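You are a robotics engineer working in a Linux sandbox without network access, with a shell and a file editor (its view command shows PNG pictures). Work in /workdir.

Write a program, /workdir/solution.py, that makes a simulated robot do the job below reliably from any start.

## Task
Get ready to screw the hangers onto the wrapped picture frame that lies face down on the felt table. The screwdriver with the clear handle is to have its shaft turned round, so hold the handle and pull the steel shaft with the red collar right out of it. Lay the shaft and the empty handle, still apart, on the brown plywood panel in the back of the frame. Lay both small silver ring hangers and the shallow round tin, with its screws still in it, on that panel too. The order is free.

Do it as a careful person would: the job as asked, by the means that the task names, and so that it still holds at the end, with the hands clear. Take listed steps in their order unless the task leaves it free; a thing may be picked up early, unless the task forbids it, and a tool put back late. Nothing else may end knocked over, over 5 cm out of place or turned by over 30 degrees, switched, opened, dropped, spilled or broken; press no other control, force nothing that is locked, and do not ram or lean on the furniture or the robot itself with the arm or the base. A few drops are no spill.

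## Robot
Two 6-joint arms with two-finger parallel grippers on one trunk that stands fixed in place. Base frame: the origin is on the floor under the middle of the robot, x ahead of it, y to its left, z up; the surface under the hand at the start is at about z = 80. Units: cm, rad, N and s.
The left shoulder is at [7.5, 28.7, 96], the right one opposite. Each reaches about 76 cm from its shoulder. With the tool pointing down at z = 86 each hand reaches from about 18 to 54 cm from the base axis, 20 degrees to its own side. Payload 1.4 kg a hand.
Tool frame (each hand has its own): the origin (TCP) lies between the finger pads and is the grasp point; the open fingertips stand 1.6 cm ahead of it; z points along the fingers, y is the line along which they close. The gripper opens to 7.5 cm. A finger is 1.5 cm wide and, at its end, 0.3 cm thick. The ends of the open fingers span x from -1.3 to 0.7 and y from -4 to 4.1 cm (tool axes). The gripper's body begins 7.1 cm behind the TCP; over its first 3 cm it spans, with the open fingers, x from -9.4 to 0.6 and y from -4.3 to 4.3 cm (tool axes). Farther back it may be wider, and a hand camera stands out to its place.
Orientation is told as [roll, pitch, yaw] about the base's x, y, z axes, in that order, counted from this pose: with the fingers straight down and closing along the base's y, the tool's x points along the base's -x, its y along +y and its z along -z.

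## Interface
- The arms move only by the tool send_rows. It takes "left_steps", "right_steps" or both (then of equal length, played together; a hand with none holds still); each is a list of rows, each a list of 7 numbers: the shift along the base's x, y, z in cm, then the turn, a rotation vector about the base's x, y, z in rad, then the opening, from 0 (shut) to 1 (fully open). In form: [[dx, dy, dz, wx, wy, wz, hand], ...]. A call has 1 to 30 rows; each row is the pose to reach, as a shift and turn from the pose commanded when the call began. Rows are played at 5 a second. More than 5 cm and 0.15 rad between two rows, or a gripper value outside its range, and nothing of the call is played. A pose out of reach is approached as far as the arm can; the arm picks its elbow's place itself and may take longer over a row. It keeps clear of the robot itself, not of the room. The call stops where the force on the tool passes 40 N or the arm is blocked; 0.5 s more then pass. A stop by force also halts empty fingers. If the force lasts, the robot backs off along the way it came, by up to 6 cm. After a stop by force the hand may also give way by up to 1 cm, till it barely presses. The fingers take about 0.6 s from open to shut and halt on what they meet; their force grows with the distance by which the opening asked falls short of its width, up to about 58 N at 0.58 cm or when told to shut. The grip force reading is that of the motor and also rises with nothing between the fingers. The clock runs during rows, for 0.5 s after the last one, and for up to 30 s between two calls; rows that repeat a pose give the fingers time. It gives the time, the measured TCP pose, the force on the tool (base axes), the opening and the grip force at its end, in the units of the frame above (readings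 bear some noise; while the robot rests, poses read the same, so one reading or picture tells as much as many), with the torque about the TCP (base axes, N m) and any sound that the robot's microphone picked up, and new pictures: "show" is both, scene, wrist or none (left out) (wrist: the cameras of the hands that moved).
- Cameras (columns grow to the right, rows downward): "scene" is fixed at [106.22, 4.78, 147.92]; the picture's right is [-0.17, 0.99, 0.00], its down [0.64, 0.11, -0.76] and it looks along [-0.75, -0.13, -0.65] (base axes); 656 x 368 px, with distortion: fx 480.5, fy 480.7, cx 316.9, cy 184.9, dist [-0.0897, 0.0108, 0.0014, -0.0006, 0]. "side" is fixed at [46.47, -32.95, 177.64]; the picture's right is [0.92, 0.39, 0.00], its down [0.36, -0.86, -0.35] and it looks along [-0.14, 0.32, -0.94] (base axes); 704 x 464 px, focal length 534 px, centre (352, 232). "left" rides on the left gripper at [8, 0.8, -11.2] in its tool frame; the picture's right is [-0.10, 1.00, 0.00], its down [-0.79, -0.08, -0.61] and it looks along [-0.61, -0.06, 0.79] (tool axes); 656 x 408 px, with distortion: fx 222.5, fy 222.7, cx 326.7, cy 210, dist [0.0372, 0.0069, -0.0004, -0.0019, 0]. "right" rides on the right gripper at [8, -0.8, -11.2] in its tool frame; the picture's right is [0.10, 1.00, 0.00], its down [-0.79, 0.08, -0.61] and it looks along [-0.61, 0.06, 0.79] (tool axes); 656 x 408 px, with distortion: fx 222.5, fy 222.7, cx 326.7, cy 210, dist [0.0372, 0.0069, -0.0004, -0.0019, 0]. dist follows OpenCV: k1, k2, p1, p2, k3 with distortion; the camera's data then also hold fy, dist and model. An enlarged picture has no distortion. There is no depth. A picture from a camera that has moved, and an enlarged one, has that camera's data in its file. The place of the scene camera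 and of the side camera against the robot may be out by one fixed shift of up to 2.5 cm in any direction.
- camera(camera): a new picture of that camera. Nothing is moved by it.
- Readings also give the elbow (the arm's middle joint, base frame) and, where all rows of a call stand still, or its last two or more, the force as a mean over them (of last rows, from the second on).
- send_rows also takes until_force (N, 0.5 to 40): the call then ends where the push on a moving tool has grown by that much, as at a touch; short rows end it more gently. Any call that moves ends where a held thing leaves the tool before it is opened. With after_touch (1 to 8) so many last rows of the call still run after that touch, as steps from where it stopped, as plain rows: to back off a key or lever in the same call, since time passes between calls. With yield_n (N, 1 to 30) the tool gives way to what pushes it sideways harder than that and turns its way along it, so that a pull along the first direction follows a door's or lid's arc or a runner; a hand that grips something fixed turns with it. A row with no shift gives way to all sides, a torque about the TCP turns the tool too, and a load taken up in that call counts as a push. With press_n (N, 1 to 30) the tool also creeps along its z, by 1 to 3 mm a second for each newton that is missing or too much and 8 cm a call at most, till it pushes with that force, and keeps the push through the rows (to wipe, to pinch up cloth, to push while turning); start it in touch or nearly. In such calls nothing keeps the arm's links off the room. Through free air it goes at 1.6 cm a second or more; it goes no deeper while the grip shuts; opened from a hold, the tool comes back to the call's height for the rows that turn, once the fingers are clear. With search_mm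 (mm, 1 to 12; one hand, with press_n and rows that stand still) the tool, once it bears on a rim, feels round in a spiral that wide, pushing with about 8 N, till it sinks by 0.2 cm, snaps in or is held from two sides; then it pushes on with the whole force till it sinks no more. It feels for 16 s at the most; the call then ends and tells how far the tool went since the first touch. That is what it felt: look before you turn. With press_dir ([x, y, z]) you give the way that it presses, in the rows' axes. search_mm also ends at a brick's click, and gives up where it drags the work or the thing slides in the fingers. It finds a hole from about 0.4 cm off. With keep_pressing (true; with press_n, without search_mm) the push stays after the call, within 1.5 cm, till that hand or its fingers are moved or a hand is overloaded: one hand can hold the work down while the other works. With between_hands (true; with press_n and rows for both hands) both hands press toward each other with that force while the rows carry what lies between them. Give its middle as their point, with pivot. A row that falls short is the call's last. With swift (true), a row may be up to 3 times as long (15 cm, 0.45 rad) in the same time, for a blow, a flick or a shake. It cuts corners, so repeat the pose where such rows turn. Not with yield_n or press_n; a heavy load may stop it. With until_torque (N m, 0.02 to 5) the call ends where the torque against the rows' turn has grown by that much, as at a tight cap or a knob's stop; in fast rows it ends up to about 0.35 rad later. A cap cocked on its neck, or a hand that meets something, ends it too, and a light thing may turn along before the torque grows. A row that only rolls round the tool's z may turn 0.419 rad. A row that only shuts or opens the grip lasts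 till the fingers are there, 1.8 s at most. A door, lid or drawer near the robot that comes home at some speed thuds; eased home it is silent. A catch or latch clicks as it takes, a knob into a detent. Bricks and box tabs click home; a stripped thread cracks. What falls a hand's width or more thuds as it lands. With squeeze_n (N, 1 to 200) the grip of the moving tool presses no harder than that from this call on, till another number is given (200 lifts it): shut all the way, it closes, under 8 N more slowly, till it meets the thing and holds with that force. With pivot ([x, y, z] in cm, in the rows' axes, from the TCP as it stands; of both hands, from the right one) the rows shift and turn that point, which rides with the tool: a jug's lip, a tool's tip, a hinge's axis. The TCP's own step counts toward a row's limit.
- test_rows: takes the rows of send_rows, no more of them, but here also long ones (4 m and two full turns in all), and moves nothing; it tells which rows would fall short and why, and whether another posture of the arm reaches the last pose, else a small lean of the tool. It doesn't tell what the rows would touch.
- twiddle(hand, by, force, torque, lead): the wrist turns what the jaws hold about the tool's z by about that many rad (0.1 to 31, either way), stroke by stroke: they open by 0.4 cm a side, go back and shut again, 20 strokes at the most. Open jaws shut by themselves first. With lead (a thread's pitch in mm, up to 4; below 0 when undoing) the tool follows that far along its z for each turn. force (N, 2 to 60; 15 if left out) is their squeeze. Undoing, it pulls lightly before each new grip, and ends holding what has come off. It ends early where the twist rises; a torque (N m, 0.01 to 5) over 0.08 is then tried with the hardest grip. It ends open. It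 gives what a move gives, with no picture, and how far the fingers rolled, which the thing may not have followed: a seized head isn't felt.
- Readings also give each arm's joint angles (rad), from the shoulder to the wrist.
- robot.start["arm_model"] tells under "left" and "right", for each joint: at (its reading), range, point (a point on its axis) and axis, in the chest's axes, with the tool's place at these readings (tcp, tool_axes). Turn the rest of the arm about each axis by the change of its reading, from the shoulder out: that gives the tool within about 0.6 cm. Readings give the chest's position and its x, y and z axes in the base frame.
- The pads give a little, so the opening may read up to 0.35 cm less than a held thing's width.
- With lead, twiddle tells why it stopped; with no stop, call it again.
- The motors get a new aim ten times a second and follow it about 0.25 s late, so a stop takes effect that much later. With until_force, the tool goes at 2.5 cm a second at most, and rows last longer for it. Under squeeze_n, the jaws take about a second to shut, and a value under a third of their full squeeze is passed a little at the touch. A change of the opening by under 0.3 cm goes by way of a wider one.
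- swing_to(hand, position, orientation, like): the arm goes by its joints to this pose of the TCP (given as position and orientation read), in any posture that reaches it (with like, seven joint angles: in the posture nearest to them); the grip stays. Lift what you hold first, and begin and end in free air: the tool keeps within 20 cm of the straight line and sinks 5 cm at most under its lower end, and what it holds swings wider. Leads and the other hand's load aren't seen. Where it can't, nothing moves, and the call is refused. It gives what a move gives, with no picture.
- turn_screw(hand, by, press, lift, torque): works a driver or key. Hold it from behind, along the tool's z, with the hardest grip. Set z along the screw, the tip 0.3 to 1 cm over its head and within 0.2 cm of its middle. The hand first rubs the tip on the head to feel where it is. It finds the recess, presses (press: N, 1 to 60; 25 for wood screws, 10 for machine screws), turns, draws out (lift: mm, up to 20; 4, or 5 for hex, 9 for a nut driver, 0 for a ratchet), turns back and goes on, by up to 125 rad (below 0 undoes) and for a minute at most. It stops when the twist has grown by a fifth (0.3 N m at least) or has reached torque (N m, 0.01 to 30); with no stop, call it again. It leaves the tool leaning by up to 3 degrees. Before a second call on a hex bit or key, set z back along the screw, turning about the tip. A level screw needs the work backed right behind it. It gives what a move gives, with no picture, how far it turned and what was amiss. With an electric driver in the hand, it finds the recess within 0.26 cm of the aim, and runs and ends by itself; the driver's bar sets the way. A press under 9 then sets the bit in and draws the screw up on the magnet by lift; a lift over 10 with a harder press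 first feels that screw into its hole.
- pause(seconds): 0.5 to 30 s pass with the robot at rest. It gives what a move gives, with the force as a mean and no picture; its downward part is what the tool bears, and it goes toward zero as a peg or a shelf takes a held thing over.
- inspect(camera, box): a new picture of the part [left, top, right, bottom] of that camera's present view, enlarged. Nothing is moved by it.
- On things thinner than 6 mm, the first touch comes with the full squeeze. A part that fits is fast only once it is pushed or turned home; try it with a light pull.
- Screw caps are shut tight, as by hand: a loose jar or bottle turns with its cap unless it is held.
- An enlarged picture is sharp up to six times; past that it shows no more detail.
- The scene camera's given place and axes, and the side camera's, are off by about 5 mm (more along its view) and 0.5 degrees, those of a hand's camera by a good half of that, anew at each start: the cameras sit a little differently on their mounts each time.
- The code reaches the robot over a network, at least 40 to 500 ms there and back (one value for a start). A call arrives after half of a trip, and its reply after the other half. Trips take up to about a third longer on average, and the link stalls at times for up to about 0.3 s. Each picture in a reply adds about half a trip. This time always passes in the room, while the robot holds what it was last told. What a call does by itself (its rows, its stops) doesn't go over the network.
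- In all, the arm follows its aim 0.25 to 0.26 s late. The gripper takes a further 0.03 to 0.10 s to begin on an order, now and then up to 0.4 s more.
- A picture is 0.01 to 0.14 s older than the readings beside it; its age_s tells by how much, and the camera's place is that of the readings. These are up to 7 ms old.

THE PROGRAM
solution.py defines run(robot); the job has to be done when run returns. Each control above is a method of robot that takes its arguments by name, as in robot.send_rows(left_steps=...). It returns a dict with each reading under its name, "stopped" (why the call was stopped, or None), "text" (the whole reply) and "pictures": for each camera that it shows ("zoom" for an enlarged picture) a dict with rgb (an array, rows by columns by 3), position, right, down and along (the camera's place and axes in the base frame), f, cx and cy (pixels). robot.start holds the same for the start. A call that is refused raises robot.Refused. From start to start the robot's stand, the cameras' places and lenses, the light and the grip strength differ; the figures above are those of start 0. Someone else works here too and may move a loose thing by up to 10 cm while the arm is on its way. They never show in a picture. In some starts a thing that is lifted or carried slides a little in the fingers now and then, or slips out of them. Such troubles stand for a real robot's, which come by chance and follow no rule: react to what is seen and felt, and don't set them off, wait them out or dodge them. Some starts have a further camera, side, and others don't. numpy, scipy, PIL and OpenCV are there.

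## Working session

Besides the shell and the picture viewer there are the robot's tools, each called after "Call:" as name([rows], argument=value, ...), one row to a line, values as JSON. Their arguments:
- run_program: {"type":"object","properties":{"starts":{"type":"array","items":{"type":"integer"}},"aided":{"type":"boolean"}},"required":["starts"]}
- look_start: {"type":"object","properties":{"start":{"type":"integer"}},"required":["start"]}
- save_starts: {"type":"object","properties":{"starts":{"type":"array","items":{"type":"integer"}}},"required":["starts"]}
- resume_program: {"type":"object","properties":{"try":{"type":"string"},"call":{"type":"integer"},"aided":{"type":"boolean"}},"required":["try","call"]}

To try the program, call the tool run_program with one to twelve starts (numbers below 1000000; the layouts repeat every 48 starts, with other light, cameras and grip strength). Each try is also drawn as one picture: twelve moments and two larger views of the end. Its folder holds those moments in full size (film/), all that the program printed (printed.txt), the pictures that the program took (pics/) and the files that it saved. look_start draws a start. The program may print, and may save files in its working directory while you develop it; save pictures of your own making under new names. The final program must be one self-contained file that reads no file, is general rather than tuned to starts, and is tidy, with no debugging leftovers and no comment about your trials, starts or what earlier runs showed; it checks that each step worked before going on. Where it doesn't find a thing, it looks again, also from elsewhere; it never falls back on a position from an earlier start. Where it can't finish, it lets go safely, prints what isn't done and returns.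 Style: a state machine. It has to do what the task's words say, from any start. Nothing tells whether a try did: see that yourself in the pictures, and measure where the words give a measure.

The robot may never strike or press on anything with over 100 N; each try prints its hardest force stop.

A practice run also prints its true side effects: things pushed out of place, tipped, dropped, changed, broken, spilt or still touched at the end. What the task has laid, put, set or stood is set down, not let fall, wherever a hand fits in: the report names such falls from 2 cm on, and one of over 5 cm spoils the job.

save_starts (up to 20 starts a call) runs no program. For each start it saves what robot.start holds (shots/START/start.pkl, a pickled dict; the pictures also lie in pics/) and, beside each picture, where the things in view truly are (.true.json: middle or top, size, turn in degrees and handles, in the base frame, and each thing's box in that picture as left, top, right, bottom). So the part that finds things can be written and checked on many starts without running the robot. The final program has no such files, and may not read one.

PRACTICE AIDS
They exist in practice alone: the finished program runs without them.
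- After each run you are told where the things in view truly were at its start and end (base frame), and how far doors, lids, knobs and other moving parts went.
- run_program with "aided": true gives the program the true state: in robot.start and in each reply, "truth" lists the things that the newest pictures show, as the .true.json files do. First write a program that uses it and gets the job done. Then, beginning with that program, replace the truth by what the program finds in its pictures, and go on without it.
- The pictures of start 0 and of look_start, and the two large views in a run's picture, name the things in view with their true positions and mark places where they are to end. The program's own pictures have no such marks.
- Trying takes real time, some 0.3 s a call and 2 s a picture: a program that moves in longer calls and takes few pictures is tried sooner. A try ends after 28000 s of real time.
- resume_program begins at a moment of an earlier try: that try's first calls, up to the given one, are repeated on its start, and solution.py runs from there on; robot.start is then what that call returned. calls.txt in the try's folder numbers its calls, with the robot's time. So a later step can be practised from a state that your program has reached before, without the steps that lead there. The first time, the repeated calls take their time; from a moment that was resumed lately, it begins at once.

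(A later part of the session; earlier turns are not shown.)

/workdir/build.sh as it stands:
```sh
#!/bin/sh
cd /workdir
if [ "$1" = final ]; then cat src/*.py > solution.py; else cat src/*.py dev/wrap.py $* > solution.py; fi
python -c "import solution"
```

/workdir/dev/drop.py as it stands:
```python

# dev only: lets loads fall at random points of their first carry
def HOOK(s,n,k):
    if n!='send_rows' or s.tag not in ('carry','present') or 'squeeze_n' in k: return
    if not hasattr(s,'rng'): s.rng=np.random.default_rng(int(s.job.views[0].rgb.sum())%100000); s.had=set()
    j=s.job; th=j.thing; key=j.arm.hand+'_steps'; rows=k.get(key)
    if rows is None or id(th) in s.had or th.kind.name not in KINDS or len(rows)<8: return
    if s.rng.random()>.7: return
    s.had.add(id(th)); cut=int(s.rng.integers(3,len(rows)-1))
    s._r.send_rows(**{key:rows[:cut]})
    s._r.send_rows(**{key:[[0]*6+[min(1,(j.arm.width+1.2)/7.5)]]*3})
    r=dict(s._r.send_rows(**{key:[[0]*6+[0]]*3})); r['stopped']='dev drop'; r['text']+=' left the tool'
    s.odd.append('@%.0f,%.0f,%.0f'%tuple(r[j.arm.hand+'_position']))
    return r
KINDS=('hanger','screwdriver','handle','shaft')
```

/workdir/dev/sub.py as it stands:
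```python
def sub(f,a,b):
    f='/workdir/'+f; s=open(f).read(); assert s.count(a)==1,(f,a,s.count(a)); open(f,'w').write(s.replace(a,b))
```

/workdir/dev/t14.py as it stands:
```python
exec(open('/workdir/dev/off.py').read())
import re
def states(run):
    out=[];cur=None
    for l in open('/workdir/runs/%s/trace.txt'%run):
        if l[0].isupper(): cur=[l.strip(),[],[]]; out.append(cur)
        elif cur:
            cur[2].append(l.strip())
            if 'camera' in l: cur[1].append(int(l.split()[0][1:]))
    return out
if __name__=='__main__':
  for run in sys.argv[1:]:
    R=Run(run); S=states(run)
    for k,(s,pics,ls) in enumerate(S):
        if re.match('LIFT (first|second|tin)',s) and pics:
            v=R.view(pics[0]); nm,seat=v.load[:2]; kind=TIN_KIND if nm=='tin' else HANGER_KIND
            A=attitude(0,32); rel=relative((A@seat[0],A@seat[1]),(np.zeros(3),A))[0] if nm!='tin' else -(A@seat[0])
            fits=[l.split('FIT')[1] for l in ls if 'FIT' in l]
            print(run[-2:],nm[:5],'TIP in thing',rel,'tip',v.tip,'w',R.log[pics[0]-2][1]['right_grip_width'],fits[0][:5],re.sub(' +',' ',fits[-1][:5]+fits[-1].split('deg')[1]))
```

```bash
cd /workdir && cat src/d_arm.py src/e_scene.py
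```

```text
# ---------------------------------------------------------------- the arms

FULL_OPENING = 7.5
FRICTION = np.array([3, 9, 7, 6, 7, 6]) * 1e-3    # rad by which each joint trails its command


class Link:
    """The robot and its latest readings."""

    def __init__(self, robot):
        self.robot, self.readings = robot, robot.start

    def send(self, **arguments):
        """Plays rows; returns what kept them from their end, or None."""
        self.readings = self.robot.send_rows(**arguments)
        return self.readings["stopped"] or ("out of reach" if "out of reach" in self.readings["text"] else None)


class Arm:
    """One arm. Its poses are those of the point TIP, in the frame of the felt's map."""

    def __init__(self, link, hand, calibration):
        self.link, self.hand, self.calibration = link, hand, calibration
        self.kinematics = calibration.kinematics[hand]
        self.tip = TIP
        self.bias = np.zeros(6)
        self.lag = np.zeros(6)
        self.opening = FULL_OPENING
        self.load = None

    @property
    def reading(self):
        return read_pose(self.link.readings, self.hand)

    @property
    def width(self):
        return self.link.readings[self.hand + "_grip_width"]

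    def pose(self):
        p, axes = shifted(self.reading, self.calibration.error(self.hand, self.reading) + self.bias)
        return p + axes @ self.tip, axes

    def reading_for(self, pose):
        tool = reading = pose[0] - pose[1] @ self.tip, pose[1]
        for _ in range(3):
            reading = shifted(tool, -self.calibration.error(self.hand, reading) - self.bias)
        return reading

    def reaches(self, pose, spare=1.0):
        return self.kinematics.reaches(self.reading_for(pose), spare)

    def within_reach(self, pose):
        """The pose, drawn in toward the shoulder as far as the arm's length demands."""
        short = max(0.0, 0.5 - self.kinematics.solve(self.reading_for(pose))[2])
        return pose[0] - 1.2 * short * heading(bearing(pose[0] - self.kinematics.base)), pose[1]

    def send(self, rows, **options):
        return self.link.send(**{self.hand + "_steps": rows}, **options)

    def move(self, *waypoints, speed=3.0):
        """Goes through the poses in straight lines; returns what stopped it, or None.

        Each row leads the wanted pose by the joints' friction, in the way that they turn.
        What a sliding joint then still lacks is mostly sag, and is made up in the next move.
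        """
        path, last = [], self.reading
        for goal in map(self.reading_for, waypoints):
            way = twist_between(last, goal)
            count = int(np.ceil(max(np.linalg.norm(way[:3]) / speed,
                                    np.linalg.norm(way[3:]) / min(0.11, 0.06 * speed), 0.1)))
            path += [blend(last, goal, (k + 1) / count) for k in range(count)]
            last = goal
        for first in range(0, len(path), 29):
            angles, jacobian, _ = self.kinematics.solve(self.reading)
            origin, lag, rows = shifted(self.reading, jacobian @ self.lag), self.lag, []
            for pose in path[first:first + 29]:
                before, (angles, jacobian, _) = angles, self.kinematics.solve(pose)
                lag = np.clip(lag + 6 * (angles - before), np.minimum(lag, -FRICTION), np.maximum(lag, FRICTION))
                rows.append([*twist_between(origin, shifted(pose, jacobian @ lag)), self.opening / FULL_OPENING])
            stop = self.send(np.array(rows + rows[-1:]).tolist())
            if stop:
                self.lag = np.zeros(6)
                return stop
            lack = angles - self.kinematics.solve(self.reading)[0]
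            self.lag = np.clip(lag + np.where(np.abs(lag) < FRICTION, 1.0, 0.4) * lack,
                               -1.6 * FRICTION, 1.6 * FRICTION)
        return None

    def settle(self, pose, within, heed=(1, 1, 1)):
        """Closes in on a nearby pose; returns the error that is left, heeded ahead, across and upward."""
        across = pose[1][:, 1]
        for retries in (2, 1, 0):
            error = np.linalg.norm(heed * ([np.cross(across, UP), across, UP] @ (self.pose()[0] - pose[0])))
            if error < within or not retries:
                return error
            self.move(pose, speed=1.0)

    def sink(self, depth):
        """Lowers the command and nothing else, so that the hand bears on what is below it."""
        self.send([[0, 0, -depth * share, 0, 0, 0, self.opening / FULL_OPENING] for share in (0.5, 1, 1)])

    def withdraw(self, distance):
        """Draws the hand back along its fingers."""
        place, axes = self.pose()
        self.move((place - distance * axes[:, 2], axes), speed=1.5)

    def grip(self, opening, squeeze=200, steps=1):
        """Sets the fingers' opening (cm), in several steps where it is to be gentle."""
        widths = [*np.linspace(self.width, opening, steps + 1)[1:], opening, opening]
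        self.opening = opening
        self.send([[0.0] * 6 + [float(np.clip(w / FULL_OPENING, 0, 1))] for w in widths], squeeze_n=squeeze)
        return self.width

    def has_load(self):
        return self.load is not None and self.load.thing.kind.fits(self.width)

    def view_of(self, picture):
        return View(picture, self.hand, self.reading, self.width)

    def picture(self):
        return self.view_of(self.link.robot.camera(camera=self.hand)["pictures"][self.hand])

    def look(self, learn=True):
        """A new, placed picture from this hand; the felt in it also corrects the hand's pose."""
        view = self.picture()
        if self.calibration.locate(view, learn):
            model = shifted(self.reading, self.calibration.error(self.hand, self.reading))
            self.bias = twist_between(model, view.pose)
        else:
            self.bias = np.zeros(6)
        return view

    def measure_fingertips(self):
        """With the open fingers over wood: finds where they sit against the camera."""
        view = self.picture()
        u, v = view.project(view.pose[0] + view.pose[1] @ TIP).astype(int).tolist()
        reply = self.link.robot.inspect(camera=self.hand, box=[u - 85, v - 45, u + 85, v + 60])
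        seen = find_fingertips(self.view_of(reply["pictures"]["zoom"]), self.width)
        if seen is not None and np.linalg.norm(seen - self.tip) < 0.7:
            self.tip = seen


# ---------------------------------------------------------------- the things and where they lie

@dataclass
class Kind:
    """What is known of one sort of thing. Lengths run along the thing's own x."""
    name: str
    rests: list             # for each way in which it can lie: its shape, and where along it to pinch
    sure: tuple             # the score from which a match counts: anywhere, and on the plain panel
    size: float             # reach of the outline from the origin; 0 where a turn changes nothing
    layer: object           # the picture layer in which it stands out as a small patch, or None
    rise: float             # heights of the origin (above 0 for rods only) and of the top when it lies
    top: float
    discs: list             # the footprint, as (x, radius)
    pinch: tuple            # how far the fingertips stay back, to either side and over the ground
    turns: list             # yaws of the hand against the thing, with what each costs
    opening: float
    widths: tuple           # the grip's width when it is held
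    squeeze: float
    play: int               # how many of pitch, roll and swing are watched while it is held
    spot: tuple             # where on the panel it is best laid
    steady: float = 0.0     # the least width of a pinch in which it stays level

    def fits(self, width):
        return self.widths[0] < width < self.widths[1]


def rod_discs(start, end, radius):
    return [(x, radius) for x in np.linspace(start, end, int((end - start) / 1.2) + 2)]


HANDLE_DISCS = rod_discs(BUTT + 1, MOUTH - 1, 1.3)
HANGER_KIND = Kind(
    "hanger", list(zip(HANGERS, (1.15, -0.9, 0.5, 0.0, 0.0))), sure=(0.82, 0.75), size=1.2, layer=SHINE,
    rise=0.0, top=1.6, discs=rod_discs(-0.85, 0.85, 0.85), pinch=(0.25, 0.0, 0.15),
    turns=[(a + b, abs(b) / 10) for a in (0, 180) for b in (0, -15, 15, -30, 30)],
    opening=3.2, widths=(0.08, 2.2), squeeze=20, play=0, spot=(-15.0, -9.0))
TIN_KIND = Kind(
    "tin", [(TIN, 0.0)], sure=(0.66, 0.6), size=0.0, layer=None,
    rise=0.0, top=TIN_HEIGHT, discs=[(0.0, TIN_RADIUS + 0.05)], pinch=(0.3, TIN_RADIUS - 0.05, 0.35),
    turns=[(a, 0) for a in range(0, 360, 30)],
    opening=1.8, widths=(0.05, 0.8), squeeze=200, play=3, spot=(2.0, -7.0), steady=0.38)
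DRIVER_KIND = Kind(
    "screwdriver", [(DRIVER, -6.7)], sure=(0.7, 0.7), size=5.0, layer=RED,
    rise=1.15, top=2.35, discs=HANDLE_DISCS + rod_discs(-0.3, BLADE - 0.6, 0.8), pinch=(0.0, 0.0, 0.1),
    turns=[(0, 0)], opening=4.2, widths=(1.7, 2.7), squeeze=200, play=1, spot=(-4.0, -5.0))
HANDLE_KIND = Kind(
    "handle", [(HANDLE, -6.2)], sure=(0.9, 0.7), size=5.0, layer=None,
    rise=HANDLE_RADIUS, top=2.35, discs=HANDLE_DISCS, pinch=(0.0, 0.0, 0.1),
    turns=[(0, 0), (180, 0)], opening=4.2, widths=(1.7, 2.7), squeeze=200, play=0, spot=(-15.0, 6.0))
SHAFT_KIND = Kind(
    "shaft", [(SHAFT, 0.0)], sure=(0.68, 0.68), size=5.0, layer=RED,
    rise=COLLAR_RADIUS, top=1.6, discs=rod_discs(INNER_BLADE + 0.6, BLADE - 0.6, 0.8), pinch=(0.0, 0.0, 0.1),
    turns=[(0, 0), (180, 0)], opening=3.4, widths=(0.2, 1.9), squeeze=200, play=0, spot=(4.0, 6.0))


class Thing:
    def __init__(self, kind):
        self.kind, self.spot = kind, kind.spot
        self.pose = None        # where it is thought to lie; None while it is held
        self.seen = False       # whether the latest look for it bore that out
        self.rest = 0           # which of its kind's rests it lies in
        self.tries = 0

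    def discs(self, pose):
        """Centres and radii of the footprint at a pose."""
        x, radii = np.array(self.kind.discs).T
        return pose[0] + x[:, None] * pose[1][:, 0], radii

    def middle(self):
        return self.discs(self.pose)[0].mean(axis=0)

    def gap(self, points):
        centres, radii = self.discs(self.pose)
        return np.min(spacing(points[..., None, :], centres) - radii, axis=-1)


@dataclass
class Load:
    """A held thing, its pose against the hand, and the hand's pose for laying it down."""
    thing: Thing
    seat: tuple
    berth: tuple = None

    def level(self):
        """The hand's attitude, at yaw 0, in which the thing is level."""
        along, _, up = (DOWN @ self.seat[1]).T
        if self.thing.kind.rise:
            up = np.cross(along, [0, np.sign(along[0]), 0])
        lean, roll = np.degrees([np.arctan2(up[0], up[2]), np.arcsin(up[1])])
        return attitude(0, np.clip(lean, 0, 36), np.clip(roll, -10, 10))

    def body(self):
        """Rows like the gripper's: balls along a rod, or the rim of a flat underside."""
        centres, radii = self.thing.discs(self.seat)
        if self.thing.kind.rise:
            return np.c_[centres, radii, radii]
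        spokes = np.array([heading(angle) for angle in range(0, 360, 30)]) @ self.seat[1].T
        rim = (centres[:, None] + radii[:, None, None] * spokes).reshape(-1, 3)
        return np.c_[rim, np.tile([0.2, 0.0], (len(rim), 1))]

    def examine(self, view, hand):
        """Fits the seat to the holding hand's picture, as the thing may have tilted or slid there."""
        kind, pose = self.thing.kind, compose(hand, self.seat)
        across = hand[1][:, 1]
        ahead = unit(np.cross(across, UP))
        pitch, roll = (np.r_[np.cross(axis, pose[0] - hand[0]), axis] / 7 for axis in (across, ahead))
        freedoms = [pitch, roll, np.r_[ahead, 0, 0, 0]][:kind.play]
        shape = kind.rests[0][0]
        _, before = refine(shape, [view], pose, freedoms, (0.08, 0.04))
        pose, score = refine(shape, [view], pose, freedoms, (0.6, 0.4, 0.3, 0.2, 0.1, 0.1, 0.05), home=pose)
        if score > max(before + 0.1, 0.4):
            self.seat = relative(hand, pose)


def gripper_body(opening):
    """The gripper as rows of (place against TIP, radius, depth below that place)."""
    fingers = [(x, side * (opening / 2 + y), 1.6 - 8.2 * t, 0.1, 0.0)
               for t in (0, 0.1, 0.2, 0.35, 0.6, 1) for x in (0.7, -0.6 - 4.4 * t)
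               for y in (0, 0.35 + 3.2 * t) for side in (-1, 1)]
    rest = [(8.0, 0, -11.2, 2.0, 1.8)] + [(x, y, -7.1, 1.0, 0.0) for x in (-9, 0.6) for y in (-4.5, 0, 4.5)]
    return np.array(fingers + rest) - np.r_[TIP, 0, 0]


def body_of(arm):
    return np.vstack([gripper_body(arm.opening)] + ([arm.load.body()] if arm.load else []))


LEANS = (32, 24, 12, 0)
ROOMY, TIGHT = 1.6, 0.9     # the room that is wanted around a laid thing, and that will do


class Scene:
    """The frame and the things around it; plans where hands and loads can go."""

    def __init__(self, panel):
        self.panel = panel
        self.things = [Thing(kind) for kind in (DRIVER_KIND, TIN_KIND, HANGER_KIND, HANGER_KIND)]
        self.low = np.array([self.at(-FRAME[0], 0)[0] - 2, self.at(0, -FRAME[1])[1] - 42])
        self.high = self.at(*FRAME)[:2]

    def at(self, x, y, z=0.0):
        return self.panel[0] + self.panel[1] @ [x, y, z]

    def inset(self, points, half):
        """How far points lie inside a rectangle around the panel's middle."""
        return np.min(half - np.abs((points - self.panel[0]) @ self.panel[1])[..., :2], axis=-1)

    def ground(self, points, pad=0.0):
        border = np.where(self.inset(points, FRAME) > -pad, FRAME_RISE, 0.0)
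        return TABLE + np.where(self.inset(points, PANEL) > pad, PANEL_RISE, border)

    def others(self, thing):
        return [other for other in self.things if other is not thing and other.pose]

    def margin(self, thing, pose):
        """How far the thing's footprint keeps inside the panel's edge."""
        centres, radii = thing.discs(pose)
        return np.min(self.inset(centres, PANEL) - radii)

    def done(self, thing):
        return thing.seen and thing.kind is not DRIVER_KIND and self.margin(thing, thing.pose) > -0.3

    def laid(self, thing, pose):
        """The pose in which the thing comes to lie if it is put down from the given one."""
        floor = self.ground(thing.discs(pose)[0].mean(axis=0))
        return np.r_[pose[0][:2], floor + thing.kind.rise], turn(np.radians(bearing(pose[1][:, 0])) * UP)

    def track(self, thing, views, leeway):
        """Looks for the thing close to where it is thought to lie; tells whether it is there."""
        kind, (place, axes) = thing.kind, thing.pose
        seeds = place + level_grid((-1.2, -1.2), (1.21, 1.21), 0.3, 0.0).reshape(-1, 3)
        yaws = bearing(axes[:, 0]) + (np.linspace(-1, 1, 7) / kind.size * 55 if kind.size else np.zeros(1))
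        return self.match(thing, views, seeds, yaws, thing.pose, leeway)

    def find(self, thing, views, low, high):
        """Looks for the thing all over a rectangle of the table; tells whether it was found."""
        kind = thing.kind
        low, high = np.maximum(low, self.low), np.minimum(high, self.high)
        if np.any(high - low < 2):
            return False
        grid = level_grid(low, high, 0.5 if kind.layer is None else 0.15, 0.0)
        grid[..., 2] = self.ground(grid) + kind.rise
        seeds = grid.reshape(-1, 3) if kind.layer is None else blobs(views, grid, kind.layer, int(30 / kind.size))
        yaws = np.arange(0.0, 360.0, max(20 / kind.size, 6) if kind.size else 360)
        return self.match(thing, views, seeds, yaws)

    def match(self, thing, views, seeds, yaws, home=None, leeway=0.0):
        """Takes the best sure match that does not lie on another thing; its last rest comes first."""
        kind, best, bonus = thing.kind, 0.0, 0.05
        steps, keep = ((0.25, 0.12, 0.06, 0.03), 2) if home else ((0.25, 0.12, 0.06), 8)
        for rest in np.roll(range(len(kind.rests)), -thing.rest):
            for pose, score in search(kind.rests[rest][0], views, seeds, yaws, kind.size, steps, keep, home=home):
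                centres = thing.discs(pose)[0]
                apart = all(np.mean(other.gap(centres) < 0.2) < 0.4 for other in self.others(thing) if other.seen)
                least = kind.sure[int(self.margin(thing, pose) > 0.5)] - leeway
                if apart and score > least and score + bonus > best:
                    thing.pose, thing.rest, best = pose, rest, score + bonus
            if best > 0.95:
                break
            bonus = 0.0
        thing.seen = best > 0
        return thing.seen

    def headroom(self, pose, body, pad, ignore=None, floor=TABLE):
        """How far a body that rides with the hand stays over all that lies under it."""
        points, pads = pose[0] + body[:, :3] @ pose[1].T, body[:, 3] + pad
        below = np.maximum(self.ground(points, pads), floor)
        for other in self.others(ignore):
            top = other.pose[0][2] - other.kind.rise + other.kind.top
            below = np.where(other.gap(points) < pads, np.maximum(below, top), below)
        return np.min(points[:, 2] - body[:, 4] - below)

    def route(self, arm, goal):
        """Poses up, across and down to the goal: over the frame's height, and only just so with a load."""
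        start, body, clearance = arm.pose(), body_of(arm), 1.3 if arm.load else 3.5
        way = twist_between(start, goal)
        steps = np.arange(int(max(np.linalg.norm(way[:2]) / 2, np.linalg.norm(way[3:]) / 0.1)) + 2)
        poses = [shifted(start, share * way) for share in steps / steps[-1]]
        z = np.array([pose[0][2] for pose in poses])
        least = z + [max(0, clearance - self.headroom(pose, body, 1.4, floor=TABLE + FRAME_RISE)) for pose in poses]
        heights = np.max(least - np.abs(steps[:, None] - steps), axis=1)
        return [arm.within_reach(pose) for pose in [*map(raised, poses, heights - z), goal]]

    def holds(self, thing, arm):
        """The poses in which this arm can pinch the thing, the best first."""
        kind, (place, axes) = thing.kind, thing.pose
        back, aside, height = kind.pinch
        point, floor = place + kind.rests[thing.rest][1] * axes[:, 0], place[2] - kind.rise
        natural = bearing(point - arm.kinematics.base)
        rolls = range(-35, 36, 5) if kind.rise else [0]
        ways = [(cost + abs(wrap(yaw - natural)) / 40 + abs(roll) / 8 + (LEANS[0] - lean) / 6, yaw, lean, roll, side)
                for yaw, cost in ((bearing(axes[:, 0]) + a, cost) for a, cost in kind.turns)
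                for lean in LEANS for roll in rolls for side in ((-1, 1) if aside else (0,))]
        body = gripper_body(kind.opening)
        for _, yaw, lean, roll, side in sorted(ways):
            z = height + (kind.rise + 0.2) * abs(np.sin(np.radians(roll)))
            across = side * aside + (kind.rise - z) * np.tan(np.radians(roll))
            tip = np.r_[point[:2], floor + z] - back * heading(yaw) + across * heading(yaw + 90)
            pose = tip, attitude(yaw, lean, roll)
            if arm.reaches(pose, 1.2) and arm.reaches(raised(pose, 5), 0.5) \
                    and self.headroom(pose, body, 0.25, thing) > -0.6:
                yield pose

    def berth(self, arm, load, least=TIGHT):
        """The pose in which this arm lays its load on the panel with that much room around it, or None."""
        thing, level = load.thing, load.level()
        centres, radii = thing.discs(compose((np.zeros(3), level), load.seat))
        height = max(0.1, thing.kind.rise - centres[:, 2].min())
        tips = self.panel[0] + level_grid(-PANEL, PANEL, 0.75, height).reshape(-1, 3) @ self.panel[1].T
        tips = tips[spacing(tips, arm.kinematics.base) < 66]
        offsets = np.tile([0.0, -15, 15, -30, 30], len(tips))
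        tips = np.repeat(tips, 5, axis=0)
        yaws = np.array([bearing(v) for v in tips - arm.kinematics.base]) + offsets
        points = tips[:, None] + centres @ turn(np.radians(yaws)[:, None] * UP).transpose(0, 2, 1)
        gaps = [self.inset(points, PANEL) + 0.4] + [other.gap(points) for other in self.others(thing)]
        room = np.min(np.min(gaps, axis=0) - radii, axis=1)
        costs = spacing(points.mean(axis=1), self.at(*thing.spot)) + 12 * np.maximum(0, 2 - room) + abs(offsets) / 20
        body = gripper_body(thing.kind.opening)
        for k in np.argsort(costs):
            pose = tips[k], turn(np.radians(yaws[k]) * UP) @ level
            if room[k] > least and arm.reaches(pose, 1.2) and self.headroom(pose, body, 0.6, thing) > -0.1:
                return pose
        return None
```

```bash
cd /workdir && cat dev/wrap.py; cat dev/tr.sh; cat dev/sum.py; cat dev/end.py; cat dev/sub.py
```

```text
import pickle as _pk, time as _time, traceback as _tb
class Rec:
    """dev only: records every call"""
    def __init__(s,robot): s._r=robot; s.start=robot.start; s.Refused=robot.Refused; s.log=[]; s.tag=''; s.out=open('trace.txt','w'); s.states=[]; s.odd=[]
    def __getattr__(s,n):
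        def f(**k):
            r=('HOOK' in globals() and HOOK(s,n,k)) or getattr(s._r,n)(**k); d=dict(r); d['args']=k; d['call']=n; s.log.append((s.tag,d))
            if n=='send_rows':
                if r['stopped'] or 'out of reach' in r['text']: s.odd.append('%s#%d:%s'%(s.tag,len(s.log),'left' if 'left the tool' in r['text'] else (r['stopped'] or 'reach')[:60]))
                for h in HANDS:
                    if h+'_steps' in k: s.say('  #%d'%len(s.log),h[0],'t',r['time'],'n',len(k[h+'_steps']),r[h+'_position'],'F',r[h+'_ft_force'],'w',r[h+'_grip_width'],r[h+'_grasp_force'],('STOP '+r['stopped']) if r['stopped'] else '',*['!!'+l for l in r['text'].split('\n') if 'reach' in l or 'sound' in l or 'heard' in l])
            else: s.say('  #%d'%len(s.log),n,k.get('camera'))
            return r
        return f
    def say(s,*a): print(*a,file=s.out,flush=True)
np.set_printoptions(precision=2,suppress=True,linewidth=170)
_STATES='survey find_panel find_things choose seek plan make_room approach grasp regrip back_off lift lost carry put_aside set_down present eye_collar pinch_steel release_steel pull hand_over part review finish'.split()
_EXTRA=[]; _LIMIT=700
def run(robot):
    rb=Rec(robot); G=globals(); placed={}; found=[]; undo=[]
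    def patch(o,n,after,before=None):
        f=getattr(o,n) if not isinstance(o,dict) else o[n]
        def g(*a,**k):
            if before: before(*a)
            t=_time.process_time(); r=f(*a,**k); after(r,_time.process_time()-t,*a); return r
        put=(lambda v:o.__setitem__(n,v)) if isinstance(o,dict) else (lambda v:setattr(o,n,v))
        put(g); undo.append(lambda:put(f))
    ps=lambda p:'%s y%.0f'%(p[0],bearing(p[1][:,0]))
    patch(G,'search',lambda r,t,*a: found.append(r))
    def seen(r,t,s,th,*a):
        m=sorted([(sc,k,p) for k,f in enumerate(found) for p,sc in f],key=lambda e:-e[0])
        rb.say('    SEE',th.kind.name,r,'rest',th.rest,*['%.2f/%d@%s'%(sc,k,ps(p)) for sc,k,p in m[:2]],'%.1fs'%t)
    patch(Scene,'match',seen,lambda *a: found.clear())
    patch(Scene,'berth',lambda r,t,s,arm,l,*a: r and rb.say('    berth',l.thing.kind.name,r and (r[0],round(bearing(r[1][:,1])-90),round(np.degrees(np.arccos(-r[1][2,2])))),'%.1fs'%t))
    patch(Arm,'settle',lambda r,t,s,p,*a: rb.say('    settle',s.pose()[0]-p[0]))
    patch(Arm,'move',lambda r,t,s,*p: rb.say('    miss',s.pose()[0]-p[-1][0],'room %.2f'%job.scene.headroom(s.pose(),body_of(s),0.,floor=82.6) if s.load else ''))
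    patch(Arm,'measure_fingertips',lambda r,t,s: rb.say('    tip',s.tip,s.calibration.fingertip(s.hand)))
    patch(Arm,'look',lambda r,t,s: placed.__setitem__(len(rb.log),(r.pose,s.tip,s.load and (s.load.thing.kind.name,s.load.seat))))
    patch(G,'refine',lambda r,t,sh,v,p,fr,*a: rb.tag in('lift','carry','present','eye_collar') and rb.say('    FIT %.2f'%r[1],r[0][0]-p[0],'deg',np.degrees(turn_vector(r[0][1]@p[1].T))))
    patch(Calibration,'build',lambda r,t,*a: rb.say('    tied',r.count('left'),r.count('right'),'%.1fs'%t))
    def enter(n):
        def f(j):
            rb.tag=n; rb.states.append(n)
            if n in ('seek','regrip','lost','back_off','make_room','put_aside','release_steel','hand_over'): rb.odd.append(n+':'+j.thing.kind.name)
            if n!='choose': rb.say(n.upper(),j.thing and j.thing.kind.name,j.arm and j.arm.hand,j.arm and j.arm.pose()[0])
            if n=='find_things': rb.say('    panel',ps(j.scene.panel))
            if len(rb.log)>_LIMIT and n!='finish': raise RuntimeError('dev: too long')
        return f
    for n in _STATES+_EXTRA:
        if hasattr(Job,n): patch(Job,n,lambda *a:0,enter(n))
    job=rb.job=Job(rb)
    try: job.run()
    except Exception:
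        rb.say(_tb.format_exc()); print('EXC',_tb.format_exc()[-400:])
    finally:
        for u in undo: u()
        if rb.odd: print(*[o.replace('screwdriver','drv').replace('hanger','hg') for o in rb.odd if not o.startswith('lost') and ':left' not in o][:30])
        _pk.dump((rb.start,rb.log),open('log.pkl','wb'))
        _pk.dump((placed,job.scene and job.scene.panel),open('placed.pkl','wb'))
#!/bin/sh
# tr.sh run from to
sed -n "/$2/,/$3/p" runs/$1/trace.txt | grep -v 'camera' | sed 's/  */ /g' | cut -c1-${4:-150}
import sys,re,glob,numpy as np
# sum.py run-prefix : one line a run, from the traces
for d in sorted(glob.glob('/workdir/runs/%s*'%sys.argv[1])):
    st=None; o={}; 
    for l in open(d+'/trace.txt'):
        if l[0].isupper(): st=' '.join(l.split()[:3]); k=l.split()[0]; nm=l.split()[1][:3]; continue
        if 'SEE' in l and k in('APPROACH','GRASP','SET_DOWN','REVIEW'):
            m=re.search(r'SEE (\w+) (\w+) rest (\d) ?([-\d.]*)',l)
            if m[4] and not(k=='REVIEW' and m[2]=='False' and float(m[4])<.4): o.setdefault(k[0],[]).append(m[1][0]+m[1][-1]+m[4][1:]+('' if m[2]=='True' else '!')+('' if m[3]=='0' else 'r'+m[3]))
        if 'room' in l and k in('CARRY','PRESENT'): o.setdefault('room',[]).append(float(l.split('room')[1]))
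        if 'miss' in l and k=='SET_DOWN' and 'room' in l: o.setdefault('dz',{})[st]=float(l.split(']')[0].split('[')[1].split()[2])
        if 'FIT' in l and k=='EYE_COLLAR': o['col']=max(o.get('col',0),float(l.split()[1]))
    print(d.split('start')[1],*['%s:%s'%(k,' '.join(o.get(k,[]))) for k in 'AGSR'],'dz',*o.get('dz',{}).values(),'col',o.get('col'),sep=' ')
exec(open('/workdir/dev/t14.py').read().split("if __name__")[0])
import os
# end.py prefix : top-down mosaic of the panel from the review pictures
ims=[]
for d in sorted(sum([glob.glob('/workdir/runs/%s*'%a) for a in sys.argv[1:]],[])):
    run=os.path.basename(d); R=Run(run); S=states(run)
    last=max(k for k,s in enumerate(S) if s[0].startswith('SET_DOWN'))
    V=[R.view(i) for s in S[last+1:] for i in s[1]]
    c=R.panel[0]; im=mosaic(V,c[:2]-[18,13],c[:2]+[14,12],.09,82.7)[::-1,::-1].copy()
    cv2.putText(im,run.split('start')[1],(3,16),0,.6,(255,255,0)); ims.append(cv2.resize(im,(278,356)))
n=5 if len(ims)<=10 else 6
while len(ims)%n: ims.append(ims[0]*0)
show(np.vstack([np.hstack(ims[k:k+n]) for k in range(0,len(ims),n)]))
def sub(f,a,b):
    f='/workdir/'+f; s=open(f).read(); assert s.count(a)==1,(f,a,s.count(a)); open(f,'w').write(s.replace(a,b))
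```

```bash
cd /workdir && python - <<'E'
exec(open('dev/sub.py').read())
sub('dev/drop.py',"if not hasattr(s,'rng')","if 'rng' not in vars(s)")
E
./build.sh dev/drop.py
```

```text
(no output)
```

Call:
run_program(starts=[16,17])

```text
start 16: the program ran to its end; ended at 361 s after 193 calls; force stops 0; side effects: none; picture: runs/019_start16/film.png
truly, at the start (base frame, cm): screwdriver middle [57.9, -11.4, 81.2], turned 3.0 degrees; frame back top [50.0, 22.5, 82.1], turned -90.0 degrees; picture hanger middle [51.9, -6.0, 80.7], turned 0.0 degrees; picture hanger middle [44.9, -8.0, 80.7], turned 0.0 degrees; screw tin middle [48.0, -22.0, 80.7], turned -90.0 degrees; wrapped picture frame middle [50.0, 22.5, 81.3], turned -90.0 degrees; cardboard strip middle [54.9, -41.5, 80.1], turned -90.0 degrees; hanging cord middle [52.2, -61.7, 80.2]; stapler base middle [61.7, -41.4, 80.2], turned to 0.1 degrees (shut 170.0, open 0.0); screwdriver shaft middle [57.8, -5.9, 81.1], turned 3.0 degrees
truly, at the end (base frame, cm): screwdriver middle [38.5, 21.8, 83.3], turned 143.0 degrees; frame back top [50.0, 22.5, 82.1], turned -90.0 degrees; picture hanger middle [36.8, 13.9, 82.8], turned 40.0 degrees; picture hanger middle [44.1, -3.5, 80.9], turned -5.0 degrees; screw tin middle [47.1, 15.8, 82.8], turned -67.0 degrees; wood screw middle [46.0, 17.1, 82.8], turned -24.0 degrees; wood screw middle [47.1, 17.2, 82.8], turned 124.0 degrees; wrapped picture frame middle [50.0, 22.5, 81.3], turned -90.0 degrees; cardboard strip middle [54.9, -41.5, 80.1], turned -90.0 degrees; screwdriver shaft middle [55.2, 25.1, 82.9], turned -84.0 degrees; stapler base middle [61.7, -41.4, 80.2], turned to 0.1 degrees (shut 170.0, open 0.0);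 hanging cord middle [52.2, -61.7, 80.2]
truly, parts that move: stapler base turns from 170 (shut) to 0 (open) degrees: 0.1 at the start, 0.1 to 0.1 on the way, 0.1 at the end; stapler handle turns from 0 (shut) to 8 (open) degrees: -0 at the start, -0 to -0 on the way, -0 at the end
Not done: hanger
@56,-10,86 back_off:drv seek:drv @58,25,87 back_off:shaft @37,22,88 back_off:handle seek:shaft seek:handle @52,-5,86 back_off:hg seek:hg @44,-3,86 back_off:hg seek:hg back_off:hg seek:hg seek:hg seek:hg back_off:hg seek:hg

start 17: the program ran to its end; ended at 392 s after 218 calls; force stops 0; side effects: none; picture: runs/019_start17/film.png
truly, at the start (base frame, cm): screwdriver middle [57.9, -16.4, 81.2], turned 3.0 degrees; frame back top [50.0, 17.5, 82.1], turned -90.0 degrees; picture hanger middle [51.9, -11.0, 80.7], turned 0.0 degrees; picture hanger middle [44.9, -13.0, 80.7], turned 0.0 degrees; screw tin middle [48.0, -27.0, 80.7], turned -90.0 degrees; wrapped picture frame middle [50.0, 17.5, 81.3], turned -90.0 degrees; wood screw middle [46.8, -27.6, 80.6], turned 25.0 degrees; cardboard strip middle [54.9, -46.5, 80.1], turned -90.0 degrees; hanging cord middle [52.2, -66.7, 80.2]; stapler base middle [61.7, -46.5, 80.2], turned to 0.1 degrees (shut 170.0, open 0.0); screwdriver shaft middle [57.8, -11.0, 81.1], turned 3.0 degrees
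truly, at the end (base frame, cm): screwdriver middle [40.2, 21.6, 83.3], turned 76.0 degrees; frame back top [50.0, 17.5, 82.1], turned -90.0 degrees; picture hanger middle [46.3, 14.5, 83.0], turned 45.0 degrees; picture hanger middle [36.1, 8.3, 82.8], turned 36.0 degrees; screw tin middle [41.8, 11.5, 82.8], turned -54.0 degrees; wood screw middle [40.7, 12.2, 82.8], turned -13.0 degrees; wood screw middle [41.6, 12.6, 82.8], turned 138.0 degrees; wood screw middle [41.4, 10.2, 82.8], turned 54.0 degrees; wood screw middle [44.0, 10.7, 82.8], turned -143.0 degrees; wrapped picture frame middle [50.0, 17.5, 81.3], turned -90.0 degrees; cardboard strip middle [54.9, -46.5, 80.1], turned -90.0 degrees; screwdriver shaft middle [55.2, 12.8, 82.9], turned 87.0 degrees; stapler base middle [61.7, -46.5, 80.2], turned to 0.1 degrees (shut 170.0, open 0.0)
truly, parts that move: stapler base turns from 170 (shut) to 0 (open) degrees: 0.1 at the start, 0.1 to 0.1 on the way, 0.1 at the end; stapler handle turns from 0 (shut) to 8 (open) degrees: -0 at the start, -0 to -0 on the way, -0 at the end
Done.
@55,-13,86 back_off:drv seek:drv seek:drv seek:drv @59,16,87 back_off:shaft @37,18,89 back_off:handle seek:shaft seek:handle back_off:hg seek:hg @43,14,87 back_off:hg seek:hg seek:hg
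```

```bash
cd /workdir && grep -n "^[A-Z]\|SEE" runs/019_start16/trace.txt | tail -60 | cut -c1-170
```

```text
274:    SEE hanger True rest 0 0.98/0@[51.4  -7.31 80.  ] y-1 0.41/0@[52.19 -6.79 80.  ] y38 0.0s
277:LIFT hanger right [52.46 -7.35 80.08]
280:CARRY hanger right [52.28 -7.45 81.78]
285:LOST hanger right [51.45 -6.49 83.93]
286:BACK_OFF hanger right [51.45 -6.49 83.93]
290:SEEK hanger right [48.86 -6.31 88.63]
294:    SEE hanger True rest 0 0.98/0@[50.53 -6.72 80.  ] y-3 0.96/0@[44.36 -9.12 80.  ] y-6 0.2s
295:PLAN hanger right [47.91 -7.6  91.52]
297:APPROACH hanger right [47.91 -7.6  91.52]
301:    SEE hanger True rest 0 0.99/0@[50.53 -6.69 80.  ] y-3 0.0s
302:GRASP hanger right [51.68 -6.75 84.52]
309:    SEE hanger True rest 0 0.93/0@[50.56 -6.69 80.  ] y-1 0.40/0@[51.35 -7.18 80.  ] y-40 0.0s
312:LIFT hanger right [51.34 -6.69 80.1 ]
315:CARRY hanger right [51.21 -6.81 81.79]
319:CARRY hanger right [42.68  5.63 84.32]
323:SET_DOWN hanger right [37.16 13.55 83.37]
332:    SEE hanger True rest 0 0.99/0@[36.86 12.93 82.1 ] y40 0.43/0@[37.52 12.91 82.1 ] y-11 0.0s
333:PLAN hanger right [35.56 11.35 85.93]
337:APPROACH hanger left [ 21.93  29.86 102.2 ]
341:    SEE hanger True rest 0 0.99/0@[44.34 -9.15 80.  ] y-1 0.07/0@[42.73 -9.64 80.  ] y-5 0.0s
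342:GRASP hanger left [45.55 -8.96 84.19]
349:    SEE hanger True rest 0 0.96/0@[44.34 -9.15 80.  ] y-1 0.49/0@[45.19 -8.69 80.  ] y37 0.0s
352:LIFT hanger left [45.19 -9.42 80.08]
355:CARRY hanger left [44.91 -9.12 81.24]
360:LOST hanger left [44.01 -4.58 84.32]
361:BACK_OFF hanger left [44.01 -4.58 84.32]
365:SEEK hanger left [41.6  -4.29 88.8 ]
371:    SEE hanger True rest 1 0.92/1@[43.67 -4.58 80.  ] y-7 0.71/2@[32.06  8.85 82.6 ] y80 1.0s
372:PLAN hanger right [40.58 -5.94 91.43]
374:APPROACH hanger right [40.58 -5.94 91.43]
378:    SEE hanger True rest 1 0.57/0@[43.81 -4.69 80.  ] y5 0.38/1@[43.31 -4.73 80.  ] y5 0.1s
379:GRASP hanger right [42.73 -4.29 84.11]
386:    SEE hanger False rest 1 0.44/0@[44.05 -4.69 80.  ] y4 0.41/2@[44.1  -4.69 80.  ] y43 0.1s
387:BACK_OFF hanger right [42.49 -4.57 80.3 ]
391:SEEK hanger right [39.86 -5.06 84.45]
395:    SEE hanger True rest 1 0.91/0@[43.65 -4.55 80.  ] y-10 0.57/0@[56.21  6.85 82.6 ] y150 0.2s
396:PLAN hanger right [41.26 -6.17 91.22]
398:APPROACH hanger right [41.26 -6.17 91.22]
402:    SEE hanger False rest 1 0.50/0@[43.83 -4.73 80.  ] y4 0.33/1@[43.35 -4.64 80.  ] y-0 0.1s
403:SEEK hanger right [42.85 -4.27 84.21]
407:    SEE hanger True rest 1 0.89/0@[43.66 -4.61 80.  ] y-7 0.68/4@[30.96  8.23 82.6 ] y-93 1.4s
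408:PLAN hanger right [40.99 -6.16 90.97]
410:APPROACH hanger right [40.99 -6.16 90.97]
414:    SEE hanger False rest 1 0.53/0@[43.79 -4.71 80.  ] y5 0.39/1@[43.3 -4.7 80. ] y8 0.1s
415:SEEK hanger right [42.72 -4.37 84.34]
419:    SEE hanger True rest 1 0.93/0@[43.65 -4.5  80.  ] y-10 0.64/0@[31.92  8.54 82.6 ] y-82 0.3s
420:PLAN hanger right [41.07 -6.28 90.92]
422:APPROACH hanger right [41.07 -6.28 90.92]
426:    SEE hanger True rest 1 0.55/0@[43.82 -4.74 80.  ] y4 0.35/3@[43.95 -4.2  80.  ] y-50 0.1s
427:GRASP hanger right [42.62 -4.37 84.34]
434:    SEE hanger False rest 1 0.45/0@[43.97 -4.74 80.  ] y5 0.41/2@[44.42 -4.47 80.  ] y22 0.1s
435:BACK_OFF hanger right [42.65 -4.64 80.15]
439:SEEK hanger right [39.99 -5.12 83.94]
443:    SEE hanger True rest 1 0.89/0@[43.62 -4.54 80.  ] y-10 0.71/1@[42.6   7.33 82.6 ] y-16 1.2s
444:REVIEW hanger right [41.16 -6.24 91.29]
450:    SEE shaft True rest 0 0.93/0@[55.54 23.83 82.88] y3 0.90/0@[55.88 23.75 82.88] y3 0.0s
454:    SEE handle True rest 0 0.96/0@[41.87 25.65 83.27] y56 0.71/0@[43.8  23.95 83.27] y38 0.0s
458:    SEE tin True rest 0 0.91/0@[47.2  14.67 82.1 ] y29 0.12/0@[46.33 16.03 82.1 ] y29 0.0s
462:    SEE hanger True rest 0 0.97/0@[36.86 12.84 82.1 ] y43 0.28/0@[36.22 12.29 82.1 ] y62 0.0s
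463:FINISH hanger left [34.38 14.16 90.84]
```

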